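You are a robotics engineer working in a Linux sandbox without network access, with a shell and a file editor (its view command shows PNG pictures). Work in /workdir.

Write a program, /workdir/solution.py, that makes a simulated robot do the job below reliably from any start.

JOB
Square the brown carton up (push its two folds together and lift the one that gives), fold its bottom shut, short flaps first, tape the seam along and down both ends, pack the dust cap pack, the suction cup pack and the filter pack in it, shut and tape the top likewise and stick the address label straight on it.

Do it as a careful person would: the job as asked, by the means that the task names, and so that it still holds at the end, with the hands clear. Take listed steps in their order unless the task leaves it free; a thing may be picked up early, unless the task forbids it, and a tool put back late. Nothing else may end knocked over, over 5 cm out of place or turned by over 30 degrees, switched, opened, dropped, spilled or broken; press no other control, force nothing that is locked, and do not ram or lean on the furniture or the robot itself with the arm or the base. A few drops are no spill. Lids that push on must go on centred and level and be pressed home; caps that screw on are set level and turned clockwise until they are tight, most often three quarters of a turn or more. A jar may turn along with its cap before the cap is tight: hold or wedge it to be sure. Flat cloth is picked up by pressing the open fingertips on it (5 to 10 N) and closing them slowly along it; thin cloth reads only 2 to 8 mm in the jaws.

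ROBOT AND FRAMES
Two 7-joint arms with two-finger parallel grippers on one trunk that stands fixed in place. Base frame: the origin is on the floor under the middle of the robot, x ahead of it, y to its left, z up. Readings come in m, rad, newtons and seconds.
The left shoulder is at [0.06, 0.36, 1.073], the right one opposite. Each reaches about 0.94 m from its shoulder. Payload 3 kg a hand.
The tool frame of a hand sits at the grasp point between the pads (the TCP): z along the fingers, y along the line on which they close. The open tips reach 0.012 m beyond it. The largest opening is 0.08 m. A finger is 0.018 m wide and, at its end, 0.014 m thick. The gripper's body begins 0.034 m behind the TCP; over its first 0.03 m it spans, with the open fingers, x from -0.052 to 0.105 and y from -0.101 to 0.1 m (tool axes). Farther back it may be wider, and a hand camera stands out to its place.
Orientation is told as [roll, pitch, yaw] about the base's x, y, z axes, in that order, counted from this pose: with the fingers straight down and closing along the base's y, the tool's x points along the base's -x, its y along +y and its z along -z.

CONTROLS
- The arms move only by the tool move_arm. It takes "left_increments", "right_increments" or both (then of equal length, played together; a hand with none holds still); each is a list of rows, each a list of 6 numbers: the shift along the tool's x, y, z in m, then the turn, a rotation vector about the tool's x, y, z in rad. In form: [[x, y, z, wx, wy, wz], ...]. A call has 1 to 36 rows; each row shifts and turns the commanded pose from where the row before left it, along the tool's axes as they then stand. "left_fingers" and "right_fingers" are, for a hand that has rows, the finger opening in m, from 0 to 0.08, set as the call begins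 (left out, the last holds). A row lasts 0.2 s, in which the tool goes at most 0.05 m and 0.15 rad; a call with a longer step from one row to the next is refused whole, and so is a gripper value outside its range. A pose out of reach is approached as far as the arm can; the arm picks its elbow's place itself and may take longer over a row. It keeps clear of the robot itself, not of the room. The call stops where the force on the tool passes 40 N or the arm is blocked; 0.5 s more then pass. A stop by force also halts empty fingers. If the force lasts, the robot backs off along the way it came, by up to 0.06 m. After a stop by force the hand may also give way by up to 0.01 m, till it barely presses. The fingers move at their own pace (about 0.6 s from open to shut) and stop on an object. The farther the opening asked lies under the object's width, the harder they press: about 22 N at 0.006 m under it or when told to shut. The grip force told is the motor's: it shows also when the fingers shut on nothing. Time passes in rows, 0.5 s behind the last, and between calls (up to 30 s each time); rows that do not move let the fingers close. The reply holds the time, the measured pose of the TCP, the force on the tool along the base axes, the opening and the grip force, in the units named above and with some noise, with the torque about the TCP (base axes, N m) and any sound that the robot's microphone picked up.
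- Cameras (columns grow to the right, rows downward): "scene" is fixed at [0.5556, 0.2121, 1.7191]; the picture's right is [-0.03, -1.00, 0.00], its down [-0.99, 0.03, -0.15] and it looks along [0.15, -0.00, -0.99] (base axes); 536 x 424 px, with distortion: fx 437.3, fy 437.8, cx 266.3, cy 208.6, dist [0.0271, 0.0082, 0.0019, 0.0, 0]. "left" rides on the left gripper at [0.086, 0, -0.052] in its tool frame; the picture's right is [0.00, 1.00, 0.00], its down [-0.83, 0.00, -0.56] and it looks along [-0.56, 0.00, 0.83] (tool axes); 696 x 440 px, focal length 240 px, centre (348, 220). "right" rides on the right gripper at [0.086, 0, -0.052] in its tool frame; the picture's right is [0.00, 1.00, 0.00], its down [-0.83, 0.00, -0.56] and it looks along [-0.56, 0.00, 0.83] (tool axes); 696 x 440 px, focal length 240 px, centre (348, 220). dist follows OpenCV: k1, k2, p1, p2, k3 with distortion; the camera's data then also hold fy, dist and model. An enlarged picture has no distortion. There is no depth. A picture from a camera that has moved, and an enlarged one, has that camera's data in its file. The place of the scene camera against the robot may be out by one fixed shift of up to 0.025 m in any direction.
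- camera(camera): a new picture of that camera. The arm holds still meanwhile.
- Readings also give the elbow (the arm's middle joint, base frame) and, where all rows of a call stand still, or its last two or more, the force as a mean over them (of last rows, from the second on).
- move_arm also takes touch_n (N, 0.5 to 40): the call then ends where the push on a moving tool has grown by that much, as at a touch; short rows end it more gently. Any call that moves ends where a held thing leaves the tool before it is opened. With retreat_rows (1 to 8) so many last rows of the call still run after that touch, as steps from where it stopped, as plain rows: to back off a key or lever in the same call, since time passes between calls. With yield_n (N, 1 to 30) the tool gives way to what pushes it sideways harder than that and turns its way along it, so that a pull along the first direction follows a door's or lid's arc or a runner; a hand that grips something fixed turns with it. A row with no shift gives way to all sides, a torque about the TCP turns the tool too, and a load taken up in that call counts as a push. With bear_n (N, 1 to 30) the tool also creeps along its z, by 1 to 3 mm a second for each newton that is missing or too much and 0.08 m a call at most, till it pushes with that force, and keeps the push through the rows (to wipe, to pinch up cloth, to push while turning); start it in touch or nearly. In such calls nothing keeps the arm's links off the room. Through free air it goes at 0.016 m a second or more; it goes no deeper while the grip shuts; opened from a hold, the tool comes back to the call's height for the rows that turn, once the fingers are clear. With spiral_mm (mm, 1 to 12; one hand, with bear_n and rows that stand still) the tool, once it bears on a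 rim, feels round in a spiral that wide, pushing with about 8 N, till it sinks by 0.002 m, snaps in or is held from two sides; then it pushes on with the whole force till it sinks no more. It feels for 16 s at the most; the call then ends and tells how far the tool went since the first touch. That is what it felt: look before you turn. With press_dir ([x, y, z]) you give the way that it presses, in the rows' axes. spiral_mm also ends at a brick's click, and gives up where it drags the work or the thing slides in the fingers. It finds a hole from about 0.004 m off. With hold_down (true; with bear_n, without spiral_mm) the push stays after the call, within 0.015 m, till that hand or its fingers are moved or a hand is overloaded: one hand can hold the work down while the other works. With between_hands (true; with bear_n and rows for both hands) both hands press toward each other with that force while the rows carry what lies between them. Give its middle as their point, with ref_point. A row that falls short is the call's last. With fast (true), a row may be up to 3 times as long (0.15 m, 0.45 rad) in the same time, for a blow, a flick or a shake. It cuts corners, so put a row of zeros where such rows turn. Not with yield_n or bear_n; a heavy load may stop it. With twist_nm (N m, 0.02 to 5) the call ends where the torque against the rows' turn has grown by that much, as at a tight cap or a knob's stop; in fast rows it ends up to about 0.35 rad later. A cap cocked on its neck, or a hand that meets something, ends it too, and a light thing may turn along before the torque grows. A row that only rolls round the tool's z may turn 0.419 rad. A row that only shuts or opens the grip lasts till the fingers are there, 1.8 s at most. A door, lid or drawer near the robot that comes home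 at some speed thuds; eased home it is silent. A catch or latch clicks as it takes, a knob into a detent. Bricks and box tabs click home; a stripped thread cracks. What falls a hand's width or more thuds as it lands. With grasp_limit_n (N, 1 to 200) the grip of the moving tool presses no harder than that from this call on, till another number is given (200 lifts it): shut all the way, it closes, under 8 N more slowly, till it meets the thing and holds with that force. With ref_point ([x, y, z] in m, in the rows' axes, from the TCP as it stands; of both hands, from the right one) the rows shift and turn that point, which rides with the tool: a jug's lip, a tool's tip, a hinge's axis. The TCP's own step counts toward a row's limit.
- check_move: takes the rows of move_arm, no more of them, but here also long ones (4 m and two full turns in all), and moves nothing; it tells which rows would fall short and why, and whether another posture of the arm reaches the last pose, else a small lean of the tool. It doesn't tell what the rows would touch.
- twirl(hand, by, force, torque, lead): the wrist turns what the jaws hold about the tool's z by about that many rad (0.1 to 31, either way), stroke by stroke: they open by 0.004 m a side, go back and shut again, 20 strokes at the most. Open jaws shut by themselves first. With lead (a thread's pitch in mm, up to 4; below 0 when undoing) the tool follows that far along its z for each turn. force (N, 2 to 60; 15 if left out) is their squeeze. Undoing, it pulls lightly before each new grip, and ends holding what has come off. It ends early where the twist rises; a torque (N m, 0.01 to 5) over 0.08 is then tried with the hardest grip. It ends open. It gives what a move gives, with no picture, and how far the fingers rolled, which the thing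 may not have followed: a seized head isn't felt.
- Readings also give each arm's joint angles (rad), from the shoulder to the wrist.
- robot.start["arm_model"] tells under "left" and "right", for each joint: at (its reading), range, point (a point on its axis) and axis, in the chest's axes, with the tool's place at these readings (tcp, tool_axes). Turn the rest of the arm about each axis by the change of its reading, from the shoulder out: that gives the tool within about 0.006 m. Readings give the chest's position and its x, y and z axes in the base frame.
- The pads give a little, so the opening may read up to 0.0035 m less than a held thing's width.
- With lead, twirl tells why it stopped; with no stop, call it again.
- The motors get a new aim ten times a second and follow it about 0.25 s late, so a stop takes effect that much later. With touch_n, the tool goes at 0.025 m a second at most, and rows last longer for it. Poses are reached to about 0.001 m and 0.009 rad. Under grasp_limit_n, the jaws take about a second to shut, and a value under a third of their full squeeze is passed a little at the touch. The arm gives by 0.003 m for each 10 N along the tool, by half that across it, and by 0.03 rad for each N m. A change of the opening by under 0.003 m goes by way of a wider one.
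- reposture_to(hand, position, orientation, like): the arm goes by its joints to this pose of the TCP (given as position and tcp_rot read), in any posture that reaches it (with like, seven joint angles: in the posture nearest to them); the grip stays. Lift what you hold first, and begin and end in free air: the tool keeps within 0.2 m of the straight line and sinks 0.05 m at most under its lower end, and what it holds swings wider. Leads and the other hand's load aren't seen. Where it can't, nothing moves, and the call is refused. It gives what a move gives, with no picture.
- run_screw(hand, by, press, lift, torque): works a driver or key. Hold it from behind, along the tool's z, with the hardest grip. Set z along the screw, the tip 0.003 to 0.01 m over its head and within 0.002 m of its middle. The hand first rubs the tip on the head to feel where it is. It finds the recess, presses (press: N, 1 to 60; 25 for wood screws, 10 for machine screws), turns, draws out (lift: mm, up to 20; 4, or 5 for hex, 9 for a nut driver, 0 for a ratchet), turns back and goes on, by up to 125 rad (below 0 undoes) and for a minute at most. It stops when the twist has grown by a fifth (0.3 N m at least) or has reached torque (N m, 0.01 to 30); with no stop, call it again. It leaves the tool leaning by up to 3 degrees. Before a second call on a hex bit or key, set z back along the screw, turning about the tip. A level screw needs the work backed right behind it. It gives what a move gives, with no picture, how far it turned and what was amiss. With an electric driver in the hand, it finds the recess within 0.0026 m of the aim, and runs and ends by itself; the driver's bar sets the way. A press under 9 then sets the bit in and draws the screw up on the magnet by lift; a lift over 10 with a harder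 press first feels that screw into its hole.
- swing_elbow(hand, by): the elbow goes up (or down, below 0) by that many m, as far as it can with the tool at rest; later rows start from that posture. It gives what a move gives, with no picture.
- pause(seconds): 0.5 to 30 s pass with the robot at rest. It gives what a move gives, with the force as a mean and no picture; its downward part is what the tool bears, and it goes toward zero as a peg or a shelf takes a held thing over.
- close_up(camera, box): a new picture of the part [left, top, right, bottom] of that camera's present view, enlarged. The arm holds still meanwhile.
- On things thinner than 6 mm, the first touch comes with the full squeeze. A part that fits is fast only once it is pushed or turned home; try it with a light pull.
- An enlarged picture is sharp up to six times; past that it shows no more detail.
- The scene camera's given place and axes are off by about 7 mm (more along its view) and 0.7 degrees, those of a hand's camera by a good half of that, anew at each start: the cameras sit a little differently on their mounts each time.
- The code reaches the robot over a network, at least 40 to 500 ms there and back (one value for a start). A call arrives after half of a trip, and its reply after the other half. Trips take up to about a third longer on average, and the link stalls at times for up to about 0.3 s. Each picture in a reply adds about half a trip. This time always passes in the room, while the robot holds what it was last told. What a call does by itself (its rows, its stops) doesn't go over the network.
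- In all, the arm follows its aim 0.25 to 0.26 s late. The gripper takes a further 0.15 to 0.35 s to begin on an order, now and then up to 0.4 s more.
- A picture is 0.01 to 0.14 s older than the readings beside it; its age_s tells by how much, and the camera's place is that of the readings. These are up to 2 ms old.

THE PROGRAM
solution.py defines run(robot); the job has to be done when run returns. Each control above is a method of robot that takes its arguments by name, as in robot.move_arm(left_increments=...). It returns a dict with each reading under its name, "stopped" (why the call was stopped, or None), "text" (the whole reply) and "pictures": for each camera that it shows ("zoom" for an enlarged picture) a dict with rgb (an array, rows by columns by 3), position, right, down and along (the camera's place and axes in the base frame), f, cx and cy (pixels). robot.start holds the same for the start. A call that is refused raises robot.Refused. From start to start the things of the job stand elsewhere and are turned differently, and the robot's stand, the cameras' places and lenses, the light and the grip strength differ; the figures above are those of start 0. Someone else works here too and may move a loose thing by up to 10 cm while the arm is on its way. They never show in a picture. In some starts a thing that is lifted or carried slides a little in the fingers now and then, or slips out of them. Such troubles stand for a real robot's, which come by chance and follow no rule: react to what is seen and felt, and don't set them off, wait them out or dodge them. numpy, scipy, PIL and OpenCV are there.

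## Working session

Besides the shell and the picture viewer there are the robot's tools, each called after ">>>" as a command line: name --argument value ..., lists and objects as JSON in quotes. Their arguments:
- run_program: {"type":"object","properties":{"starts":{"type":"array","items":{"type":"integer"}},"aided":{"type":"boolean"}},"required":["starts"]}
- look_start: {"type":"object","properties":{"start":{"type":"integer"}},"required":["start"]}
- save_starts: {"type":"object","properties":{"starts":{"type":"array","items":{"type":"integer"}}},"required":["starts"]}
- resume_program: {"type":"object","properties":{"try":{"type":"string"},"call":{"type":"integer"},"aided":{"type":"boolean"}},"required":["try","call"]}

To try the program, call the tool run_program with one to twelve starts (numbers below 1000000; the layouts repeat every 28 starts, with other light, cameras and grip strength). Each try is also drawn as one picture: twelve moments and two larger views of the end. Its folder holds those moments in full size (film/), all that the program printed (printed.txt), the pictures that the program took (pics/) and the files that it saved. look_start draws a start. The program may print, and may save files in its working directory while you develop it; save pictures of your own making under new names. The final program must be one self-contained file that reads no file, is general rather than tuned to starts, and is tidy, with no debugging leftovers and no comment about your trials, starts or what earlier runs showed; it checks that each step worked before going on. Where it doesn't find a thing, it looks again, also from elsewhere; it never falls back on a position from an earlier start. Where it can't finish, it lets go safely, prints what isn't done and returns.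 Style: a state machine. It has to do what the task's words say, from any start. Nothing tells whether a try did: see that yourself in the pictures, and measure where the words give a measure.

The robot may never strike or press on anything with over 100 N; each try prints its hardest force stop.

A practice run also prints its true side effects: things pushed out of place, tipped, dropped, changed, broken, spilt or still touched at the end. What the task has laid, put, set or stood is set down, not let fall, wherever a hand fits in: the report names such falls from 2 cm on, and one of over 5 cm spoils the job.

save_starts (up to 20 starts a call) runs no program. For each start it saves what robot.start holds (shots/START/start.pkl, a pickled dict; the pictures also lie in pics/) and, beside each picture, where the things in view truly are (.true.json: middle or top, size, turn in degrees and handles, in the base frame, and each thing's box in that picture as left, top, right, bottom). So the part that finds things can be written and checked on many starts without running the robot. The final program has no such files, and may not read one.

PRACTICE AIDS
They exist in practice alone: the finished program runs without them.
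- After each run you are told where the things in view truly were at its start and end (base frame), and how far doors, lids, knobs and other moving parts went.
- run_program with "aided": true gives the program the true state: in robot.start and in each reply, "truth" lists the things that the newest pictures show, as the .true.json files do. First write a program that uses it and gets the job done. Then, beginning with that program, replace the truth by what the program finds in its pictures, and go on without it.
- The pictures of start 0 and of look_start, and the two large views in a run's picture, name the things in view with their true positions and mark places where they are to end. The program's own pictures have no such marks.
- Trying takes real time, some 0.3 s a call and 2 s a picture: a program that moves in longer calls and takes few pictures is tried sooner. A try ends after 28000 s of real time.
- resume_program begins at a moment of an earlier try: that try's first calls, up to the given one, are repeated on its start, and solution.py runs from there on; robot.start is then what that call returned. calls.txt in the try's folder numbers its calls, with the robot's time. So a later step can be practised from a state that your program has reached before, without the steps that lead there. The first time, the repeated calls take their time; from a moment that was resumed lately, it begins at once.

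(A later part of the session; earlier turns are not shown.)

>>> run_program --starts '[0,5,8,29,30,32,35,37]' --aided true

```text
start 0: the program ran to its end; ended at 360 s after 163 calls; force stops 0; side effects: none; picture: runs/083_start0/film.png
truly, at the start (base frame, m): brown carton middle [0.686, 0.379, 0.742], turned -57.0 degrees; dust cap pack middle [0.656, 0.03, 0.76], turned -29.0 degrees; brown carton inside top [0.65, 0.356, 0.818], turned -57.0 degrees; suction cup pack middle [0.898, 0.153, 0.758], turned -148.0 degrees; filter pack middle [0.612, -0.077, 0.756], turned 0.0 degrees; address label middle [0.841, -0.001, 0.815], turned -83.0 degrees; brown carton left bottom flap middle [0.598, 0.364, 0.748], turned to 0.0 degrees (shut 90.0, open 0.0); brown carton front bottom flap middle [0.613, 0.332, 0.742], turned to 0.0 degrees (shut 90.0, open 0.0); brown carton left wall middle [0.667, 0.409, 0.748], turned to 2.0 degrees (shut 90.0, open 0.0); brown carton right bottom flap middle [0.718, 0.179, 0.744], turned to -0.0 degrees (shut 90.0, open 0.0); brown carton back bottom flap middle [0.695, 0.206, 0.751], turned to 0.0 degrees (shut 90.0, open 0.0); brown carton left top flap middle [0.736, 0.454, 0.748], turned to 0.0 degrees (shut 90.0, open 0.0)
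truly, at the end (base frame, m): brown carton middle [0.587, 0.257, 0.864], turned -148.0 degrees; brown carton inside top [0.627, 0.192, 0.906], turned -148.0 degrees; suction cup pack middle [0.582, 0.809, 0.758], turned 180.0 degrees; filter pack middle [0.612, -0.077, 0.756], turned 0.0 degrees; address label middle [0.841, -0.001, 0.815], turned -83.0 degrees; brown carton front bottom flap middle [0.587, 0.257, 0.95], turned to 0.1 degrees (shut 90.0, open 0.0); brown carton right bottom flap middle [0.533, 0.133, 0.946], turned to 0.2 degrees (shut 90.0, open 0.0); brown carton left bottom flap middle [0.722, 0.251, 0.946], turned to 0.0 degrees (shut 90.0, open 0.0); brown carton back bottom flap middle [0.668, 0.127, 0.95], turned to 0.0 degrees (shut 90.0, open 0.0); brown carton right wall middle [0.533, 0.133, 0.864], turned to 90.0 degrees (shut 90.0, open 0.0); brown carton left wall middle [0.722, 0.251, 0.864], turned to 90.0 degrees (shut 90.0, open 0.0); brown carton back wall middle [0.668, 0.127, 0.864], turned to 90.0 degrees (shut 90.0, open 0.0); brown carton front top flap middle [0.587, 0.257, 0.778], turned to 0.0 degrees (shut 90.0, open 0.0); brown carton right top flap middle [0.533, 0.133, 0.782], turned to 0.3 degrees (shut 90.0, open 0.0); brown carton left top flap middle [0.722, 0.251, 0.782], turned to 0.0 degrees (shut 90.0, open 0.0); brown carton back top flap middle [0.668, 0.127, 0.778], turned to -0.3 degrees (shut 90.0, open 0.0)
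truly, parts that move: brown carton left bottom flap turns from 90 (shut) to 0 (open) degrees: 0 at the start, 0 to 0 on the way, 0 at the end; brown carton front bottom flap turns from 90 (shut) to 0 (open) degrees: 0 at the start, 0 to 0.1 on the way, 0.1 at the end; brown carton left wall turns from 90 (shut) to 0 (open) degrees: 2 at the start, 2 to 135 on the way, 90 at the end; brown carton right bottom flap turns from 90 (shut) to 0 (open) degrees: -0 at the start, -0 to 0.2 on the way, 0.2 at the end; brown carton back bottom flap turns from 90 (shut) to 0 (open) degrees: 0 at the start, 0 to 0 on the way, 0 at the end; brown carton left top flap turns from 90 (shut) to 0 (open) degrees: 0 at the start, 0 to 0 on the way, 0 at the end; brown carton front top flap turns from 90 (shut) to 0 (open) degrees: 0 at the start, -0.1 to 0.1 on the way, 0 at the end; brown carton back wall turns from 90 (shut) to 0 (open) degrees: 178 at the start, 45 to 178 on the way, 90 at the end
; done; 1; calls; 163; ; #142 fold_short: a pose was out of reach; #147 fold_short: a pose was out of reach; #152 fold_short: a pose was out of reach; #157 fold_short: a pose was out of reach; #162 fold_short: a pose was out of reach

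start 5: the program ran to its end; ended at 706 s after 266 calls; force stops 1, the hardest at 40 N; side effects: none; picture: runs/083_start5/film.png
truly, at the start (base frame, m): dust cap pack middle [0.695, 0.039, 0.76], turned 131.0 degrees; brown carton inside top [0.7, 0.398, 0.818], turned -107.0 degrees; suction cup pack middle [0.91, 0.203, 0.758], turned 164.0 degrees; filter pack middle [0.803, -0.082, 0.756], turned 179.0 degrees; address label middle [0.898, 0.046, 0.815], turned -69.0 degrees; brown carton right wall middle [0.685, 0.208, 0.744], turned to 2.0 degrees (shut 90.0, open 0.0); brown carton right bottom flap middle [0.606, 0.233, 0.744], turned to -0.0 degrees (shut 90.0, open 0.0); brown carton right top flap middle [0.763, 0.184, 0.744], turned to -0.0 degrees (shut 90.0, open 0.0); brown carton back wall middle [0.695, 0.242, 0.751], turned to 178.0 degrees (shut 90.0, open 0.0); brown carton back bottom flap middle [0.613, 0.268, 0.751], turned to 0.0 degrees (shut 90.0, open 0.0); brown carton back top flap middle [0.778, 0.216, 0.751], turned to 0.0 degrees (shut 90.0, open 0.0); brown carton front bottom flap middle [0.658, 0.411, 0.742], turned to 0.0 degrees (shut 90.0, open 0.0); brown carton left bottom flap middle [0.672, 0.443, 0.748], turned to 0.0 degrees (shut 90.0, open 0.0); label feeder middle [0.922, 0.055, 0.777], turned -69.0 degrees
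truly, at the end (base frame, m): brown carton middle [0.634, 0.22, 0.864], turned -145.0 degrees; dust cap pack middle [0.629, -0.112, 0.76], turned -179.0 degrees; brown carton inside top [0.678, 0.158, 0.906], turned -145.0 degrees; suction cup pack middle [0.628, 0.85, 0.758], turned -89.0 degrees; filter pack middle [0.749, -0.129, 0.756], turned -180.0 degrees; address label middle [0.898, 0.046, 0.815], turned -69.0 degrees; brown carton front bottom flap middle [0.656, 0.189, 0.912], turned to 90.2 degrees (shut 90.0, open 0.0)
truly, parts that move: brown carton right wall turns from 90 (shut) to 0 (open) degrees: 2 at the start, 2 to 131 on the way, 87.7 at the end; brown carton right bottom flap turns from 90 (shut) to 0 (open) degrees: -0 at the start, -0 to 122.8 on the way, 90 at the end; brown carton right top flap turns from 90 (shut) to 0 (open) degrees: -0 at the start, -0 to 0.3 on the way, 0.2 at the end; brown carton back wall turns from 90 (shut) to 0 (open) degrees: 178 at the start, 49 to 178 on the way, 92.3 at the end; brown carton back bottom flap turns from 90 (shut) to 0 (open) degrees: 0 at the start, 0 to 90.3 on the way, 90.3 at the end; brown carton back top flap turns from 90 (shut) to 0 (open) degrees: 0 at the start, -0.7 to 6.2 on the way, 1.1 at the end; brown carton front bottom flap turns from 90 (shut) to 0 (open) degrees: 0 at the start, -0.3 to 90.3 on the way, 90.2 at the end; brown carton left bottom flap turns from 90 (shut) to 0 (open) degrees: 0 at the start, 0 to 116 on the way, 90 at the end
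; done; 1; calls; 266; ; #232 shut_again: a pose was out of reach; #241 shut_again: reposture_to was refused: it found no way there; n; #249 shut_again: a pose was out of reach; #257 shut_again: a pose was out of reach; #265 shut_again: a pose was out of reach

start 8: the program ran to its end; ended at 2078 s after 744 calls; force stops 0; side effects: none; picture: runs/083_start8/film.png
truly, at the start (base frame, m): dust cap pack middle [0.679, 0.056, 0.76], turned -109.0 degrees; brown carton inside top [0.675, 0.412, 0.818], turned -70.0 degrees; suction cup pack middle [0.779, 0.084, 0.758], turned 122.0 degrees; filter pack middle [0.683, -0.067, 0.756], turned 144.0 degrees; address label middle [0.912, 0.062, 0.815], turned -85.0 degrees; brown carton left bottom flap middle [0.625, 0.431, 0.748], turned to 0.0 degrees (shut 90.0, open 0.0); brown carton front bottom flap middle [0.634, 0.397, 0.742], turned to 0.0 degrees (shut 90.0, open 0.0); brown carton left wall middle [0.703, 0.459, 0.748], turned to 2.0 degrees (shut 90.0, open 0.0); brown carton back bottom flap middle [0.685, 0.256, 0.751], turned to 0.0 degrees (shut 90.0, open 0.0); brown carton left top flap middle [0.78, 0.487, 0.748], turned to 0.0 degrees (shut 90.0, open 0.0); brown carton back wall middle [0.766, 0.285, 0.751], turned to 178.0 degrees (shut 90.0, open 0.0)
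truly, at the end (base frame, m): brown carton middle [0.633, 0.216, 0.864], turned -148.0 degrees; dust cap pack middle [0.628, 0.81, 0.76], turned 180.0 degrees; brown carton inside top [0.674, 0.151, 0.906], turned -148.0 degrees; suction cup pack middle [0.715, 0.888, 0.758], turned 180.0 degrees; filter pack middle [0.63, -0.111, 0.756], turned 180.0 degrees; address label middle [0.912, 0.062, 0.815], turned -85.0 degrees; red tape gun middle [0.763, 0.64, 0.769], turned 5.0 degrees; brown carton front bottom flap middle [0.654, 0.183, 0.912], turned to 90.3 degrees (shut 90.0, open 0.0)
truly, parts that move: brown carton left bottom flap turns from 90 (shut) to 0 (open) degrees: 0 at the start, 0 to 133.1 on the way, 90 at the end; brown carton front bottom flap turns from 90 (shut) to 0 (open) degrees: 0 at the start, 0 to 90.3 on the way, 90.3 at the end; brown carton left wall turns from 90 (shut) to 0 (open) degrees: 2 at the start, 2 to 131.7 on the way, 89.3 at the end; brown carton back bottom flap turns from 90 (shut) to 0 (open) degrees: 0 at the start, 0 to 90.3 on the way, 90.3 at the end; brown carton left top flap turns from 90 (shut) to 0 (open) degrees: 0 at the start, 0 to 0 on the way, 0 at the end; brown carton back wall turns from 90 (shut) to 0 (open) degrees: 178 at the start, 48.3 to 178 on the way, 90.7 at the end; brown carton front top flap turns from 90 (shut) to 0 (open) degrees: 0 at the start, -0.5 to 6.9 on the way, 1.2 at the end; brown carton back top flap turns from 90 (shut) to 0 (open) degrees: 0 at the start, -3.7 to 13.6 on the way, 0.3 at the end
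; done; 1; calls; 744; ; #336 fetch_gun: stopped in row 8 (left hand): the held thing left ; #737 fetch_gun: stopped in row 1 (left hand): the held thing left

start 29: the program ran to its end; ended at 2162 s after 810 calls; force stops 0; side effects: none; picture: runs/083_start29/film.png
truly, at the start (base frame, m): dust cap pack middle [0.589, 0.024, 0.76], turned 160.0 degrees; brown carton inside top [0.617, 0.359, 0.818], turned -93.0 degrees; suction cup pack middle [0.681, -0.024, 0.758], turned 86.0 degrees; filter pack middle [0.626, -0.151, 0.756], turned 7.0 degrees; address label middle [0.85, -0.051, 0.815], turned -92.0 degrees; brown carton front bottom flap middle [0.573, 0.362, 0.742], turned to 0.0 degrees (shut 90.0, open 0.0); brown carton left bottom flap middle [0.579, 0.397, 0.748], turned to 0.0 degrees (shut 90.0, open 0.0); brown carton back bottom flap middle [0.564, 0.212, 0.751], turned to 0.0 degrees (shut 90.0, open 0.0); brown carton right bottom flap middle [0.566, 0.177, 0.744], turned to -0.0 degrees (shut 90.0, open 0.0); brown carton left wall middle [0.661, 0.392, 0.748], turned to 2.0 degrees (shut 90.0, open 0.0); brown carton back wall middle [0.65, 0.207, 0.751], turned to 178.0 degrees (shut 90.0, open 0.0); brown carton right wall middle [0.648, 0.172, 0.744], turned to 2.0 degrees (shut 90.0, open 0.0); brown carton left top flap middle [0.743, 0.387, 0.748], turned to 0.0 degrees (shut 90.0, open 0.0); brown carton front top flap middle [0.745, 0.352, 0.742], turned to 0.0 degrees (shut 90.0, open 0.0); brown carton back top flap middle [0.737, 0.202, 0.751], turned to 0.0 degrees (shut 90.0, open 0.0)
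truly, at the end (base frame, m): brown carton middle [0.586, 0.253, 0.864], turned -148.0 degrees; dust cap pack middle [0.582, 0.768, 0.76], turned 179.0 degrees; brown carton inside top [0.627, 0.188, 0.906], turned -148.0 degrees; filter pack middle [0.626, -0.151, 0.756], turned 7.0 degrees; address label middle [0.85, -0.051, 0.815], turned -92.0 degrees; brown carton front bottom flap middle [0.606, 0.221, 0.912], turned to 90.2 degrees (shut 90.0, open 0.0); brown carton left bottom flap middle [0.688, 0.227, 0.908], turned to 89.9 degrees (shut 90.0, open 0.0); red tape gun middle [0.782, 0.603, 0.769], turned -6.0 degrees; brown carton left wall middle [0.721, 0.246, 0.864], turned to 89.1 degrees (shut 90.0, open 0.0)
truly, parts that move: brown carton front bottom flap turns from 90 (shut) to 0 (open) degrees: 0 at the start, 0 to 90.3 on the way, 90.2 at the end; brown carton left bottom flap turns from 90 (shut) to 0 (open) degrees: 0 at the start, 0 to 112.6 on the way, 89.9 at the end; brown carton back bottom flap turns from 90 (shut) to 0 (open) degrees: 0 at the start, 0 to 90.3 on the way, 90.2 at the end; brown carton right bottom flap turns from 90 (shut) to 0 (open) degrees: -0 at the start, -0 to 127.9 on the way, 89.9 at the end; brown carton left wall turns from 90 (shut) to 0 (open) degrees: 2 at the start, 2 to 131.6 on the way, 89.1 at the end; brown carton back wall turns from 90 (shut) to 0 (open) degrees: 178 at the start, 48.4 to 178 on the way, 90.9 at the end; brown carton right wall turns from 90 (shut) to 0 (open) degrees: 2 at the start, 2 to 131.6 on the way, 89.1 at the end; brown carton left top flap turns from 90 (shut) to 0 (open) degrees: 0 at the start, 0 to 0 on the way, 0 at the end
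; done; 1; calls; 810;

start 30: the program ran to its end; ended at 2585 s after 902 calls; force stops 0; side effects: none; picture: runs/083_start30/film.png
truly, at the start (base frame, m): dust cap pack middle [0.684, -0.187, 0.76], turned 113.0 degrees; brown carton inside top [0.7, 0.363, 0.818], turned -80.0 degrees; suction cup pack middle [0.667, 0.03, 0.758], turned -175.0 degrees; filter pack middle [0.711, -0.08, 0.756], turned -21.0 degrees; address label middle [0.866, -0.019, 0.815], turned -71.0 degrees; brown carton left bottom flap middle [0.654, 0.391, 0.748], turned to 0.0 degrees (shut 90.0, open 0.0); brown carton front bottom flap middle [0.656, 0.355, 0.742], turned to 0.0 degrees (shut 90.0, open 0.0); brown carton back bottom flap middle [0.681, 0.208, 0.751], turned to 0.0 degrees (shut 90.0, open 0.0); brown carton left wall middle [0.735, 0.404, 0.748], turned to 2.0 degrees (shut 90.0, open 0.0); brown carton right bottom flap middle [0.691, 0.174, 0.744], turned to -0.0 degrees (shut 90.0, open 0.0); brown carton back wall middle [0.767, 0.222, 0.751], turned to 178.0 degrees (shut 90.0, open 0.0); brown carton right wall middle [0.772, 0.187, 0.744], turned to 2.0 degrees (shut 90.0, open 0.0); brown carton left top flap middle [0.817, 0.418, 0.748], turned to 0.0 degrees (shut 90.0, open 0.0); label feeder middle [0.89, -0.011, 0.777], turned -71.0 degrees; brown carton front top flap middle [0.826, 0.384, 0.742], turned to 0.0 degrees (shut 90.0, open 0.0)
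truly, at the end (base frame, m): brown carton middle [0.583, 0.256, 0.864], turned -148.0 degrees; dust cap pack middle [0.684, -0.187, 0.76], turned 113.0 degrees; brown carton inside top [0.624, 0.191, 0.906], turned -148.0 degrees; suction cup pack middle [0.578, -0.074, 0.758], turned 180.0 degrees; filter pack middle [0.711, -0.08, 0.756], turned -21.0 degrees; address label middle [0.866, -0.019, 0.815], turned -71.0 degrees; brown carton front bottom flap middle [0.604, 0.224, 0.912], turned to 90.2 degrees (shut 90.0, open 0.0); brown carton left bottom flap middle [0.685, 0.23, 0.908], turned to 89.9 degrees (shut 90.0, open 0.0); red tape gun middle [0.765, 0.659, 0.769], turned -20.0 degrees; brown carton left wall middle [0.718, 0.249, 0.864], turned to 88.6 degrees (shut 90.0, open 0.0); brown carton front top flap middle [0.584, 0.256, 0.778], turned to 0.5 degrees (shut 90.0, open 0.0)
truly, parts that move: brown carton left bottom flap turns from 90 (shut) to 0 (open) degrees: 0 at the start, 0 to 125.2 on the way, 89.9 at the end; brown carton front bottom flap turns from 90 (shut) to 0 (open) degrees: 0 at the start, 0 to 90.3 on the way, 90.2 at the end; brown carton back bottom flap turns from 90 (shut) to 0 (open) degrees: 0 at the start, 0 to 90.3 on the way, 90.2 at the end; brown carton left wall turns from 90 (shut) to 0 (open) degrees: 2 at the start, 2 to 131.9 on the way, 88.6 at the end; brown carton right bottom flap turns from 90 (shut) to 0 (open) degrees: -0 at the start, -0 to 124.3 on the way, 89.9 at the end; brown carton back wall turns from 90 (shut) to 0 (open) degrees: 178 at the start, 48.1 to 178 on the way, 91.4 at the end; brown carton right wall turns from 90 (shut) to 0 (open) degrees: 2 at the start, 2 to 131.9 on the way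, 88.6 at the end; brown carton left top flap turns from 90 (shut) to 0 (open) degrees: 0 at the start, 0 to 0 on the way, 0 at the end
; done; 1; calls; 902; ; #118 fold_short: a pose was out of reach; #130 fold_short: a pose was out of reach; #142 fold_short: a pose was out of reach; #154 fold_short: a pose was out of reach

start 32: the program ran to its end; ended at 2159 s after 805 calls; force stops 0; side effects: none; picture: runs/083_start32/film.png
truly, at the start (base frame, m): dust cap pack middle [0.579, -0.117, 0.76], turned -101.0 degrees; brown carton inside top [0.678, 0.38, 0.818], turned -90.0 degrees; suction cup pack middle [0.694, -0.044, 0.758], turned 160.0 degrees; filter pack middle [0.719, -0.151, 0.756], turned 85.0 degrees; address label middle [0.855, -0.005, 0.815], turned -90.0 degrees; brown carton left bottom flap middle [0.638, 0.415, 0.748], turned to 0.0 degrees (shut 90.0, open 0.0); brown carton front bottom flap middle [0.634, 0.38, 0.742], turned to 0.0 degrees (shut 90.0, open 0.0); brown carton right bottom flap middle [0.638, 0.195, 0.744], turned to -0.0 degrees (shut 90.0, open 0.0); brown carton back bottom flap middle [0.634, 0.23, 0.751], turned to 0.0 degrees (shut 90.0, open 0.0); brown carton left wall middle [0.72, 0.415, 0.748], turned to 2.0 degrees (shut 90.0, open 0.0); brown carton right wall middle [0.72, 0.194, 0.744], turned to 2.0 degrees (shut 90.0, open 0.0); brown carton back wall middle [0.72, 0.23, 0.751], turned to 178.0 degrees (shut 90.0, open 0.0); label feeder middle [0.881, -0.005, 0.777], turned -90.0 degrees; brown carton left top flap middle [0.803, 0.415, 0.748], turned to 0.0 degrees (shut 90.0, open 0.0)
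truly, at the end (base frame, m): brown carton middle [0.574, 0.251, 0.864], turned -145.0 degrees; dust cap pack middle [0.579, -0.117, 0.76], turned -101.0 degrees; brown carton inside top [0.619, 0.189, 0.906], turned -145.0 degrees; filter pack middle [0.719, -0.151, 0.756], turned 85.0 degrees; address label middle [0.855, -0.005, 0.815], turned -90.0 degrees; brown carton front bottom flap middle [0.596, 0.22, 0.912], turned to 90.2 degrees (shut 90.0, open 0.0); red tape gun middle [0.734, 0.619, 0.769], turned -10.0 degrees; brown carton left bottom flap middle [0.678, 0.231, 0.908], turned to 90.0 degrees (shut 90.0, open 0.0); brown carton left wall middle [0.709, 0.253, 0.864], turned to 89.3 degrees (shut 90.0, open 0.0); brown carton front top flap middle [0.575, 0.251, 0.778], turned to 1.2 degrees (shut 90.0, open 0.0)
truly, parts that move: brown carton left bottom flap turns from 90 (shut) to 0 (open) degrees: 0 at the start, 0 to 117.7 on the way, 90 at the end; brown carton front bottom flap turns from 90 (shut) to 0 (open) degrees: 0 at the start, 0 to 90.3 on the way, 90.2 at the end; brown carton right bottom flap turns from 90 (shut) to 0 (open) degrees: -0 at the start, -0 to 125.5 on the way, 90 at the end; brown carton back bottom flap turns from 90 (shut) to 0 (open) degrees: 0 at the start, 0 to 90.3 on the way, 90.3 at the end; brown carton left wall turns from 90 (shut) to 0 (open) degrees: 2 at the start, 2 to 130.9 on the way, 89.3 at the end; brown carton right wall turns from 90 (shut) to 0 (open) degrees: 2 at the start, 2 to 130.9 on the way, 89.3 at the end; brown carton back wall turns from 90 (shut) to 0 (open) degrees: 178 at the start, 49.1 to 178 on the way, 90.7 at the end; brown carton left top flap turns from 90 (shut) to 0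 (open) degrees: 0 at the start, 0 to 0 on the way, 0 at the end
; done; 1; calls; 805;

start 35: the program ran to its end; ended at 550 s after 209 calls; force stops 0; side effects: none; picture: runs/083_start35/film.png
truly, at the start (base frame, m): dust cap pack middle [0.728, 0.039, 0.76], turned 60.0 degrees; brown carton inside top [0.644, 0.338, 0.818], turned -78.0 degrees; suction cup pack middle [0.631, -0.127, 0.758], turned 54.0 degrees; filter pack middle [0.778, -0.101, 0.756], turned 44.0 degrees; address label middle [0.837, 0.048, 0.815], turned -93.0 degrees; brown carton left bottom flap middle [0.597, 0.364, 0.748], turned to 0.0 degrees (shut 90.0, open 0.0); brown carton front bottom flap middle [0.601, 0.329, 0.742], turned to 0.0 degrees (shut 90.0, open 0.0); brown carton left wall middle [0.678, 0.381, 0.748], turned to 2.0 degrees (shut 90.0, open 0.0); brown carton left top flap middle [0.759, 0.398, 0.748], turned to 0.0 degrees (shut 90.0, open 0.0); brown carton front top flap middle [0.77, 0.365, 0.742], turned to 0.0 degrees (shut 90.0, open 0.0); brown carton back bottom flap middle [0.633, 0.182, 0.751], turned to 0.0 degrees (shut 90.0, open 0.0); brown carton back wall middle [0.717, 0.2, 0.751], turned to 178.0 degrees (shut 90.0, open 0.0); brown carton right bottom flap middle [0.644, 0.149, 0.744], turned to -0.0 degrees (shut 90.0, open 0.0); red tape gun middle [0.727, 0.607, 0.769], turned -10.0 degrees; brown carton right wall middle [0.724, 0.166, 0.744], turned to 2.0 degrees (shut 90.0, open 0.0); brown carton back top flap middle [0.801, 0.218, 0.751], turned to 0.0 degrees (shut 90.0, open 0.0)
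truly, at the end (base frame, m): brown carton middle [0.593, 0.261, 0.864], turned -147.0 degrees; dust cap pack middle [0.581, 0.812, 0.76], turned 0.0 degrees; brown carton inside top [0.635, 0.197, 0.906], turned -147.0 degrees; suction cup pack middle [0.631, -0.127, 0.758], turned 54.0 degrees; filter pack middle [0.778, -0.101, 0.756], turned 44.0 degrees; address label middle [0.837, 0.048, 0.815], turned -92.0 degrees; brown carton front bottom flap middle [0.593, 0.261, 0.95], turned to 0.0 degrees (shut 90.0, open 0.0); red tape gun middle [0.727, 0.607, 0.769], turned -10.0 degrees; brown carton left bottom flap middle [0.695, 0.238, 0.919], turned to 74.2 degrees (shut 90.0, open 0.0); brown carton left wall middle [0.726, 0.256, 0.864], turned to 87.6 degrees (shut 90.0, open 0.0); brown carton front top flap middle [0.593, 0.261, 0.778], turned to 1.0 degrees (shut 90.0, open 0.0); brown carton right bottom flap middle [0.571, 0.153, 0.918], turned to 75.2 degrees (shut 90.0, open 0.0)
truly, parts that move: brown carton left bottom flap turns from 90 (shut) to 0 (open) degrees: 0 at the start, 0 to 124 on the way, 74.2 at the end; brown carton front bottom flap turns from 90 (shut) to 0 (open) degrees: 0 at the start, 0 to 0.1 on the way, 0 at the end; brown carton left wall turns from 90 (shut) to 0 (open) degrees: 2 at the start, 2 to 134.8 on the way, 87.6 at the end; brown carton left top flap turns from 90 (shut) to 0 (open) degrees: 0 at the start, 0 to 0 on the way, 0 at the end; brown carton front top flap turns from 90 (shut) to 0 (open) degrees: 0 at the start, -0.1 to 1 on the way, 1 at the end; brown carton back bottom flap turns from 90 (shut) to 0 (open) degrees: 0 at the start, 0 to 0 on the way, 0 at the end; brown carton back wall turns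 from 90 (shut) to 0 (open) degrees: 178 at the start, 45.2 to 178 on the way, 92.4 at the end; brown carton right bottom flap turns from 90 (shut) to 0 (open) degrees: -0 at the start, -0 to 126.9 on the way, 75.2 at the end
; done; 1; calls; 209; ; #51 clear_packs: something is in the way of the fingers; #61 clear_packs: something is in the way of the fingers; #71 clear_packs: something is in the way of the fingers; #158 fold_short: a pose was out of reach; #170 fold_short: a pose was out of reach; #182 fold_short: a pose was out of reach; #194 fold_short: a pose was out of reach; #206 fold_short: a pose was out of reach

start 37: the program ran to its end; ended at 1433 s after 508 calls; force stops 0; side effects: none; picture: runs/083_start37/film.png
truly, at the start (base frame, m): dust cap pack middle [0.615, -0.08, 0.76], turned -104.0 degrees; brown carton inside top [0.627, 0.38, 0.818], turned -66.0 degrees; suction cup pack middle [0.669, 0.033, 0.758], turned -137.0 degrees; filter pack middle [0.721, -0.098, 0.756], turned 7.0 degrees; address label middle [0.888, -0.02, 0.815], turned -95.0 degrees; brown carton left bottom flap middle [0.576, 0.395, 0.748], turned to 0.0 degrees (shut 90.0, open 0.0); brown carton front bottom flap middle [0.587, 0.361, 0.742], turned to 0.0 degrees (shut 90.0, open 0.0); brown carton left wall middle [0.651, 0.429, 0.748], turned to 2.0 degrees (shut 90.0, open 0.0); brown carton back bottom flap middle [0.649, 0.225, 0.751], turned to 0.0 degrees (shut 90.0, open 0.0); brown carton left top flap middle [0.726, 0.463, 0.748], turned to 0.0 degrees (shut 90.0, open 0.0); brown carton front top flap middle [0.744, 0.433, 0.742], turned to 0.0 degrees (shut 90.0, open 0.0); brown carton back wall middle [0.727, 0.261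, 0.751], turned to 178.0 degrees (shut 90.0, open 0.0); brown carton right bottom flap middle [0.667, 0.194, 0.744], turned to -0.0 degrees (shut 90.0, open 0.0); brown carton back top flap middle [0.806, 0.296, 0.751], turned to 0.0 degrees (shut 90.0, open 0.0)
truly, at the end (base frame, m): brown carton middle [0.085, 0.517, 0.124], turned 122.0 degrees; dust cap pack middle [0.58, -0.075, 0.76], turned 179.0 degrees; brown carton inside top [0.02, 0.477, 0.166], turned 122.0 degrees; suction cup pack middle [0.578, -0.163, 0.758], turned 180.0 degrees; filter pack middle [0.721, -0.098, 0.756], turned 7.0 degrees; address label middle [0.888, -0.02, 0.815], turned -95.0 degrees; red tape gun middle [0.664, 0.112, 0.789], turned 73.0 degrees; label feeder middle [0.914, -0.022, 0.777], turned -95.0 degrees
truly, parts that move: brown carton left bottom flap turns from 90 (shut) to 0 (open) degrees: 0 at the start, 0 to 124.9 on the way, 90 at the end; brown carton front bottom flap turns from 90 (shut) to 0 (open) degrees: 0 at the start, 0 to 90.3 on the way, 90.2 at the end; brown carton left wall turns from 90 (shut) to 0 (open) degrees: 2 at the start, 2 to 134.2 on the way, 89.3 at the end; brown carton back bottom flap turns from 90 (shut) to 0 (open) degrees: 0 at the start, 0 to 90.3 on the way, 90.3 at the end; brown carton left top flap turns from 90 (shut) to 0 (open) degrees: 0 at the start, 0 to 0 on the way, 0 at the end; brown carton front top flap turns from 90 (shut) to 0 (open) degrees: 0 at the start, 0 to 7.1 on the way, 6.4 at the end; brown carton back wall turns from 90 (shut) to 0 (open) degrees: 178 at the start, 45.8 to 178 on the way, 90.7 at the end; brown carton right bottom flap turns from 90 (shut) to 0 (open) degrees: -0 at the start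, -0 to 116.1 on the way, 90 at the end
; done; 1; calls; 508; ; #329 tape: the tape gun has been levered round; #363 check_tape: the carton is not to be seen clearly; #388 check_tape: the carton is not to be seen clearly; #417 shut_again: a pose was out of reach; #437 shut_again: a pose was out of reach; #465 shut_again: the carton is not to be seen clearly; #479 fold_short: a pose was out of reach; #486 fold_short: a pose was out of reach
```

```bash
cd /workdir; for s in 0 30 35 5; do grep -h "REACH" runs/083_start$s/log.txt | cut -c1-230 | head -2; done; grep -h "^calls" runs/083*/log.txt; grep -n "^==\|TROUBLE" runs/083_start29/log.txt | sed -n 8,40p | cut -d' ' -f2-3 | tr '\n' ' '; grep "FIT.*carton_in" runs/083_start29/log.txt | sed -n 5,12p | cut -c1-140
```

```text
#139 track>look_at>travel L(-27 132 200) F(0.4 -0.3 0.2) g79.8 R(-33 -130 210) F(0.1 -0.3 -0.3) g80.0 REACH (row 4: joint 6, 7 at its end (1 is at the shoulder); short by 0.007 m and 0.07 rad)
#142 fold_short>fold_short_flaps L(-22 123 190) F(-1.1 0.8 0.0) g79.8 R(-54 -113 190) F(0.1 0.0 0.0) g80.0 REACH (row 2: joint 6, 7 at its end (1 is at the shoulder); short by 0.025 m and 0.087 rad)
#118 fold_short>cover_short_flaps>take_seam_posture R(-130 1 175) F(0.7 0.3 -1.0) g2.9 REACH (row 1: the arm would meet the other arm; short by 0.031 m and 0.0 rad)
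#130 fold_short>cover_short_flaps>take_seam_posture R(-130 -1 174) F(-0.1 0.6 -0.7) g1.6 REACH (row 1: the arm would meet the other arm; short by 0.011 m and 0.0 rad)
#158 fold_short>cover_short_flaps>take_seam_posture R(-131 -1 178) F(0.4 -0.6 0.0) g2.3 REACH (row 1: the arm would meet the other arm; short by 0.007 m and 0.0 rad)
#160 recover>let_go R(-134 0 210) F(0.0 -0.7 -0.1) g13.7 REACH (row 7: the arm would meet the other arm; short by 0.004 m and 0.0 rad)
#232 shut_again>take_seam_posture R(34 -117 206) F(0.4 -0.1 -0.7) g1.1 REACH (row 9: the arm is stretched; short by 0.013 m and 0.122 rad)
#240 shut_again>take_seam_posture R(41 -118 207) F(0.4 -0.0 -0.1) g2.8 REACH (row 9: the arm is stretched; short by 0.005 m and 0.035 rad)
calls 163 real 558 
calls 810 real 3831 
calls 902 real 4358 
calls 805 real 3851 
calls 209 real 755 
calls 508 real 2635 
calls 266 real 1100 
calls 744 real 3460 
#86 check_square #89 upend_carton #97 fold_short #127 fold_long #136 fetch_gun #149 tape #180 return_gun #186 check_tape #189 shut_again #198 fold_long #207 fetch_gun #220 tape #253 return_gun #260 check_tape #263 shut_again #272 fold_long #281 fetch_gun #294 tape #320 return_gun #327 check_tape #330 shut_again #351 fold_long #360 fetch_gun #373 tape #403 return_gun #409 check_tape #412 shut_again #421 fold_long #430 fetch_gun #443 tape #475 return_gun #482 check_tape #485 shut_again FIT #189 carton_in  2 [0.63  0.197] 38.5 [0.18] cpu 2.0 guess [-3. -5.  6.] open 0.247 skew 0.6 err [-0.3 -1.   4.3]
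FIT #189 carton_in  2 [0.63  0.198] 33.8 [0.26] cpu 1.7 guess [-4. -3.  1.] ajar 0.174 skew 1.4 err [-0.9  0.1 -0.5]
FIT #189 carton_in  2 [0.629 0.198] 34.0 [0.24] cpu 2.3 guess [-4. -4.  2.] shut 0.174 skew 1.4 err [-1.1  0.  -0.2]
FIT #192 carton_in  2 [0.633 0.238] -4.2 [0.17] cpu 2.4 guess [  4.  40. -38.] open 0.247 skew -3.7 err [  2.8  40.3 -38.4]
FIT #192 carton_in  2 [0.63  0.198] 33.2 [0.26] cpu 2.4 guess [ 0.  0. -1.] ajar 0.174 skew 1.4 err [-0.5  0.3 -1. ]
FIT #192 carton_in  2 [0.63  0.198] 34.5 [0.23] cpu 2.3 guess [0. 0. 1.] shut 0.174 skew 1.0 err [-0.4  0.1  0.3]
FIT #195 carton_in  2 [0.63  0.198] 34.4 [0.26] cpu 2.2 guess [ 0. -0.  1.] ajar 0.174 skew 0.9 err [-0.1  0.1  0.1]
FIT #210 carton_in  1 [0.624 0.201] 36.4 [0.21] cpu 1.4 guess [-6.  3.  2.] shut 0.174 skew 2.4 err [-2.8 -2.2  1.8]
```

```bash
cd /workdir; grep "lay_tape" runs/083_start29/log.txt | sed 's/lay_tape>//; s/tape>//; s/round_edge>roll/re/; s/ R(.*g[0-9.]*//; s/{.*//' | cut -c1-100 | head -48
```

```text
#150 lay_tape L(-144 -1 4) F(0.4 -0.2 -0.2) g21.9 T0.11
#151 lay_tape L(-131 0 5) F(-0.2 1.2 0.3) g21.9 T0.13
#152 roll bear_=6 L(-124 -1 2) F(-4.9 0.4 0.6) g21.9 T0.71 heard: rip
#153 roll bear_=6 L(-124 0 45) F(-5.9 1.1 0.1) g21.9 T0.82 heard: rip, rip
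#154 re bear_=6 L(-119 1 54) F(-4.2 0.3 3.9) g21.9 T-0.06 heard: rip
#155 re bear_=6.22 L(-118 -1 54) F(-6.8 0.4 5.7) g21.9 T0.38
#156 re bear_=6.13 L(-113 0 59) F(-5.4 0.0 3.8) g21.9 T0.04
#157 re bear_=6 L(-107 0 61) F(-0.3 0.2 3.9) g21.9 T-0.40
#158 re bear_=7.5 L(-99 0 57) F(0.1 0.0 11.9) g22.8 T-0.85
#159 roll bear_=7.5 L(-96 0 57) F(-0.6 -0.5 9.1) g22.8 T-0.60 heard: rip
#160 lay_tape L(-96 0 58) F(0.6 -0.6 8.1) g22.8 T-0.54
#161 lay_tape L(-96 0 58) F(-0.5 -0.5 9.3) g22.8 T-0.61
#162 lay_tape L(-97 0 58) F(-1.3 -1.4 8.6) g22.8 T-0.46
#163 lay_tape bear_=14 L(-97 0 58) F(0.0 -0.5 7.9) g22.8 T-0.67 heard: rip
#164 roll bear_=7.5 L(-31 1 60) F(-0.9 -1.1 10.2) g21.9 T-0.05 heard: rip, rip, rip, rip
#165 roll bear_=7.5 L(39 0 61) F(-0.3 -0.6 8.7) g21.9 T0.13 heard: rip, rip, rip
#166 roll bear_=7.5 L(103 1 61) F(-1.0 -0.6 9.7) g21.9 T0.36 heard: rip, rip, rip, rip
#167 re bear_=7.5 L(106 0 61) F(-0.5 0.3 7.5) g21.9 T0.27
#168 re bear_=7.39 L(109 0 61) F(-0.9 -0.2 7.4) g21.9 T0.24
#169 re bear_=7.48 L(120 1 56) F(2.7 0.0 3.8) g21.9 T-0.68
#170 re bear_=6.16 L(120 0 55) F(5.8 0.6 7.9) g21.9 T-0.19
#171 re bear_=6.03 L(121 0 54) F(3.5 -0.6 6.0) g21.9 T0.05
#172 re bear_=6.27 L(126 0 45) F(4.1 -0.0 1.7) g21.9 T-0.74 heard: rip
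#173 re bear_=6 L(119 1 39) F(7.8 0.5 0.2) g22.2 T-1.05
#174 roll bear_=6 L(118 0 6) F(7.9 -0.3 0.5) g22.2 T-0.90 heard: rip, rip
#175 roll bear_=4 L(117 0 6) F(2.2 0.1 0.5) g22.2 T-0.61
#176 roll bear_=4 L(117 -1 5) F(3.1 -0.1 0.6) g22.2 T-0.56 heard: snap
#177 lay_tape L(138 0 5) F(-0.4 0.6 0.1) g22.2 T-0.22
#178 lay_tape L(48 220 130) F(-0.4 0.0 0.5) g21.7 T-0.07
#179 lay_tape L(49 220 130) F(0.6 -0.2 -0.3) g21.7 T-0.09
#180 lay_tape L(49 220 129) F(-0.2 -0.2 0.3) g21.7 T-0.08
#221 lay_tape L(-146 0 6) F(-0.1 -0.5 -0.0) g22.0 T0.14
#222 lay_tape L(-129 -1 4) F(0.0 0.2 -0.3) g22.0 T0.11
#223 roll bear_=6 L(-123 0 2) F(-4.6 0.2 0.6) g22.0 T0.68 heard: rip
#224 roll bear_=6 L(-123 0 43) F(-4.9 -0.1 -0.7) g22.0 T0.76 heard: rip, rip 
#225 re bear_=6 L(-122 -1 50) F(-7.2 0.6 1.5) g22.0 T0.55
#226 re bear_=6 L(-117 2 55) F(-2.9 0.5 3.1) g22.0 T0.04 heard: rip
#227 re bear_=6.45 L(-116 -3 55) F(-7.0 0.3 5.9) g22.0 T0.49
#228 re bear_=6.19 L(-116 -1 56) F(-6.8 -0.5 3.3) g22.0 T0.69
#229 re bear_=6 L(-106 1 62) F(-1.8 -0.2 3.6) g22.0 T-0.36
#230 re bear_=6.99 L(-99 0 61) F(0.3 -0.1 8.7) g21.7 T-0.69
#231 roll bear_=7.5 L(-94 -1 62) F(-0.5 -0.4 9.8) g21.7 T-0.49
#232 lay_tape L(-94 -2 62) F(-1.0 0.3 7.5) g21.7 T-0.48 
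#233 lay_tape L(-95 -2 62) F(0.4 -1.4 8.7) g21.7 T-0.47
#234 lay_tape L(-94 -1 62) F(-0.7 -0.8 7.4) g21.7 T-0.50
#235 lay_tape bear_=14 L(-94 -1 62) F(0.1 -0.9 7.3) g21.7 T-0.49
#236 roll bear_=7.5 L(-32 1 62) F(-1.3 -0.3 10.2) g22.1 T-0.01 heard: rip, rip, rip, rip
#237 roll bear_=7.5 L(39 0 63) F(-0.5 0.1 8.7) g22.1 T0.05 heard: rip, rip, rip
```

```bash
cd /workdir; f() { sed 's/lay_tape>//; s/tape>//; s/round_edge>roll/re/; s/{.*//' | cut -c1-${1:-130}; }; grep -A22 "^#320 " runs/083_start37/log.txt | f; echo; grep "^==\|TROUBLE" runs/083_start37/log.txt | sed -n 14,40p | cut -d' ' -f2-3 | tr '\n' ' '; echo; grep -B2 -A3 "STOP" runs/083_start5/log.txt | f 220; grep -B3 -A1 "STOP" runs/083_start8/log.txt | f 150
```

```text
#320 lay_tape L(-98 0 59) F(0.6 -0.7 7.2) g22.2 T-0.59 R(47 -77 65) F(-0.7 -0.2 6.5) g50.7
#321 lay_tape bear_=14 L(-98 0 59) F(0.1 -0.5 8.2) g22.2 T-0.49 R(47 -77 64) F(-2.6 0.0 13.1) g50.9
#322 roll bear_=7.5 L(-32 -1 61) F(-1.4 -0.2 12.1) g21.9 T0.02 R(47 -77 64) F(-0.2 -1.2 13.7) g50.7 heard: rip, rip, rip
#323 roll bear_=7.5 L(39 1 61) F(-0.9 -0.4 9.9) g21.9 T0.15 R(48 -78 64) F(-0.4 -0.5 15.0) g50.7 heard: rip, rip, rip, rip
#324 roll bear_=7.5 L(99 0 61) F(-0.8 -0.8 8.7) g21.9 T0.32 R(48 -77 64) F(-0.1 0.3 13.5) g50.7 heard: rip, rip, rip
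#325 re bear_=7.5 L(103 0 61) F(-0.6 -0.1 7.6) g21.9 T0.27 R(48 -77 64) F(-0.6 -0.8 14.7) g50.7
#326 re bear_=7.32 L(106 1 61) F(-0.5 -0.1 8.5) g21.9 T0.25 R(47 -77 64) F(-0.2 -0.9 14.2) g50.7
#327 re bear_=7.29 L(115 -1 56) F(2.5 -0.0 2.5) g21.9 T-0.60 R(48 -77 64) F(-0.8 -0.9 14.7) g50.7
#328 re bear_=5.95 L(89 2 42) F(6.1 0.1 0.3) g27.2 T-1.12 R(47 -77 64) F(-2.6 -0.5 13.6) g51.4 heard: rip, rip, snap, rip, snap
#329 roll bear_=5.75 L(80 0 5) F(8.7 1.5 0.7) g28.6 T-1.27 R(47 -77 64) F(-4.1 -0.7 12.9) g51.0 heard: rip
TROUBLE #329 tape the tape gun has been levered round
tape: the tape gun has been levered round
#330 recover>let_go pause L(80 0 5) F(8.7 0.3 0.7) g28.6 T-1.29 R(47 -77 64) F(-3.0 0.0 13.6) g50.9
#331 recover>let_go L(80 -1 160) F(-0.1 0.3 -0.4) g27.0 T-0.25 R(47 -77 64) F(-1.1 0.4 12.5) g50.8 heard: rip
#332 recover>let_go>put_gun_down L(76 16 176) F(-0.5 -0.3 0.4) g26.4 T-0.28 R(47 -77 64) F(-0.3 -0.9 14.4) g50.4 REACH (row 2: joi
#333 recover>let_go>put_gun_down camera L(76 16 176) F(-0.5 -0.3 0.4) g26.4 T-0.28 R(47 -77 64) F(-0.3 -0.9 14.4) g50.4
FIT #333 handle_in [15.8  0.  -5.9] -11.6  true [ -4.3 -10.7  -0.8] -10.5
#334 recover>let_go>put_gun_down L(76 17 176) F(-0.2 -0.4 0.1) g26.4 T-0.26 R(47 -77 64) F(-0.5 -0.0 15.0) g50.4 REACH (row 1: joi
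#335 recover>let_go>put_gun_down touch=6 L(77 18 134) F(0.8 -0.1 0.4) g26.4 T-0.26 R(48 -77 64) F(-0.6 -0.3 14.6) g50.8
#336 let_go>put_gun_down>grip L(77 19 135) F(0.1 0.1 3.3) g43.9 T-0.29 R(48 -77 64) F(-0.5 -0.4 14.6) g50.8
#337 recover>let_go>put_gun_down L(77 25 142) F(0.1 -1.2 -0.3) g43.9 T-0.29 R(48 -77 64) F(-0.0 -1.2 15.3) g50.8 REACH (row 1: joi
#338 recover>let_go L(251 23 194) F(0.5 -0.9 -3.6) g43.9 R(39 -92 93) F(-0.7 0.1 0.4) g63.0
#339 let_go>withdraw>travel L(250 23 196) F(0.4 0.5 -4.3) g43.9 R(18 -105 198) F(0.3 -0.7 -0.2) g63.0 REACH (row 4: joint 7 at its

#163 tape #191 return_gun #198 check_tape #201 shut_again #210 fold_long #219 fetch_gun #232 tape #266 return_gun #273 check_tape #276 shut_again #285 fold_long #294 fetch_gun #307 tape #329 tape #339 check_tape #363 check_tape #364 check_tape #388 check_tape #389 check_tape #392 shut_again #417 shut_again #418 shut_again #437 shut_again #438 shut_again #465 shut_again #466 shut_again #475 fold_short 
#90 square_carton>push_open>lift L(685 355 885) F(0.4 9.5 3.8) g79.9 R(689 46 759) F(0.1 -12.0 3.8) g40.6 
#91 square_carton>push_open>lift L(684 338 911) F(-0.1 7.9 4.4) g79.9 R(689 47 759) F(0.3 -11.4 2.5) g40.6 
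#92 square_carton>push_open>lift L(684 334 918) F(-0.2 3.5 1.1) g79.9 R(689 48 762) F(-0.2 0.0 5.1) g40.6 STOP stopped in row 3 (right hand): the force on the tool passed its limit 
#93 square_carton>push_open bear_=6 L(685 332 916) F(-0.1 3.2 1.5) g79.8 R(689 48 762) F(-0.8 -1.4 5.0) g40.6 
#94 square_carton>push_open>lift L(685 317 930) F(-1.0 7.7 6.0) g79.8 R(689 47 761) F(-1.7 -1.8 4.6) g40.6 
#95 square_carton>push_open>lift L(685 291 950) F(-0.8 3.9 2.9) g79.7 R(689 45 762) F(-4.6 -6.5 7.2) g40.6 
#333 fetch_gun>grip_gun touch=8 L(327 374 -91) F(-0.7 0.4 0.2) g41.7 R(47 -14 64) F(-1.7 -1.7 14.0) g49.6
#334 fetch_gun>grip_gun>grip L(326 374 -90) F(-0.1 0.3 1.5) g21.9 R(47 -14 64) F(-0.9 -1.9 12.9) g49.6
#335 fetch_gun>raise_gun L(437 226 -65) F(-0.4 -0.2 -0.3) g21.9 T0.24 R(48 -15 65) F(-2.1 -1.6 13.7) g49.6
#336 fetch_gun>raise_gun L(362 213 111) F(0.0 2.2 7.9) g0.0 T-0.01 R(46 -12 64) F(1.4 0.4 12.3) g49.6 STOP stopped in row 8 (left hand): the held thin
TROUBLE #336 fetch_gun stopped in row 8 (left hand): the held thing left the tool; the commanded pose is now the measured one
--
#734 fetch_gun>grip_gun touch=8 L(323 376 -89) F(0.5 0.4 -0.3) g41.5 R(44 -12 65) F(0.0 -2.2 13.4) g49.7
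#735 fetch_gun>grip_gun>grip L(323 376 -89) F(-0.1 0.2 0.2) g22.3 R(44 -12 65) F(0.1 -1.7 13.1) g49.7
#736 fetch_gun>raise_gun L(435 229 -64) F(0.0 0.6 4.6) g0.0 T-0.01 R(44 -12 65) F(0.1 -0.9 12.1) g49.7
#737 fetch_gun>raise_gun L(435 231 -66) F(-0.8 1.3 3.5) g0.0 T-0.05 R(44 -12 65) F(5.6 -0.6 11.6) g49.7 STOP stopped in row 1 (left hand): the held th
TROUBLE #737 fetch_gun stopped in row 1 (left hand): the held thing left the tool; the commanded pose is now the measured one
```

```bash
cd /workdir; head -c 600 runs/083_start0/calls.txt; echo; sed -n '/^#4[5-9] /,/TROUBLE #51/p' runs/083_start35/log.txt | cut -c1-150; grep "FIT.*pack_in" runs/083_start35/log.txt | cut -c1-130; ls runs/083_start37/film | tr '\n' ' '
```

```text
1 2.3 s move_arm
2 2.4 s camera
3 2.6 s camera
4 3.9 s move_arm
5 4.0 s camera
6 5.7 s move_arm
7 5.8 s camera
8 7.5 s move_arm
9 7.5 s camera
10 7.7 s camera
11 19.9 s move_arm
12 20.0 s camera
13 20.1 s camera
14 27.4 s move_arm
15 30.6 s move_arm
16 30.7 s camera
17 32.5 s move_arm
18 34.9 s move_arm
19 37.3 s move_arm
20 38.9 s move_arm
21 41.8 s move_arm
22 45.1 s move_arm
23 46.9 s move_arm
24 48.1 s move_arm
25 50.2 s move_arm
26 55.0 s move_arm
27 55.2 s camera
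28 58.5 s move_arm
29 61.0 s move_arm
30 62.9 s move_arm
31 70.7 s move_arm
32 71.9 s move_arm
33 74.8 s move_arm
34 74.9 s ca
#45 track>look>travel L(531 290 1021) F(0.3 0.2 0.6) g80.2
#46 find_flat>track>look camera
FIT #46 flat_in  1 [0.632 0.289] -92.5 [0.32] cpu 0.9 guess [ 0. -0.  0.] err [-1.3  0.4  0.5]
== #46 clear_packs t=87 real=165
#47 hover>withdraw>travel R(450 -400 1099) F(-0.2 0.2 0.1) g80.0
#48 move_pack>hover>travel L(728 40 914) F(-0.3 -0.3 0.0) g80.2
#49 move_pack>hover>find_pack camera
FIT #49 pack_in dust cap pack 1 [0.728 0.039] 59.8 [0.44 0.42] cpu 0.4 err [ 0.1 -0.4 -0.2]
#50 improve>move_pack>lift L(727 38 820) F(0.5 -0.5 0.2) g74.9
#51 improve>move_pack>lift touch=8 L(728 38 794) F(0.1 0.4 -1.1) g74.9
TROUBLE #51 clear_packs something is in the way of the fingers
FIT #13 pack_in dust cap pack 3 [0.727 0.041] 61.8 [0.52 0.48] cpu 0.9 err [-0.8  1.5  1.8]
FIT #13 pack_in suction cup pack 3 [ 0.628 -0.125] 55.8 [0.37 0.27] cpu 0.8 err [-2.9  1.6  1.8]
FIT #13 pack_in filter pack 3 [ 0.777 -0.102] 46.8 [0.52 0.44] cpu 0.9 err [-1.  -1.   2.8]
FIT #49 pack_in dust cap pack 1 [0.728 0.039] 59.8 [0.44 0.42] cpu 0.4 err [ 0.1 -0.4 -0.2]
FIT #56 pack_in dust cap pack 2 [0.728 0.039] 60.6 [0.52 0.62] cpu 1.5 err [-0.1  0.3  0.6]
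FIT #59 pack_in dust cap pack 1 [0.728 0.039] 59.9 [0.44 0.43] cpu 0.3 err [ 0.5 -0.3 -0.1]
FIT #66 pack_in dust cap pack 2 [0.727 0.04 ] 60.3 [0.52 0.62] cpu 1.5 err [-0.8  0.5  0.3]
FIT #69 pack_in dust cap pack 1 [0.728 0.039] 60.0 [0.43 0.42] cpu 0.4 err [-0.  -0.4  0. ]
FIT #76 pack_in dust cap pack 2 [0.729 0.039] 60.9 [0.52 0.62] cpu 1.6 err [0.6 0.2 0.9]
FIT #79 pack_in dust cap pack 1 [0.728 0.039] 60.2 [0.43 0.43] cpu 0.5 err [ 0.2 -0.3  0.2]
00_0s.png 01_49s.png 02_93s.png 03_139s.png 04_220s.png 05_314s.png 06_449s.png 07_618s.png 08_862s.png 09_1024s.png 10_1251s.png 11_1433s.png 
```

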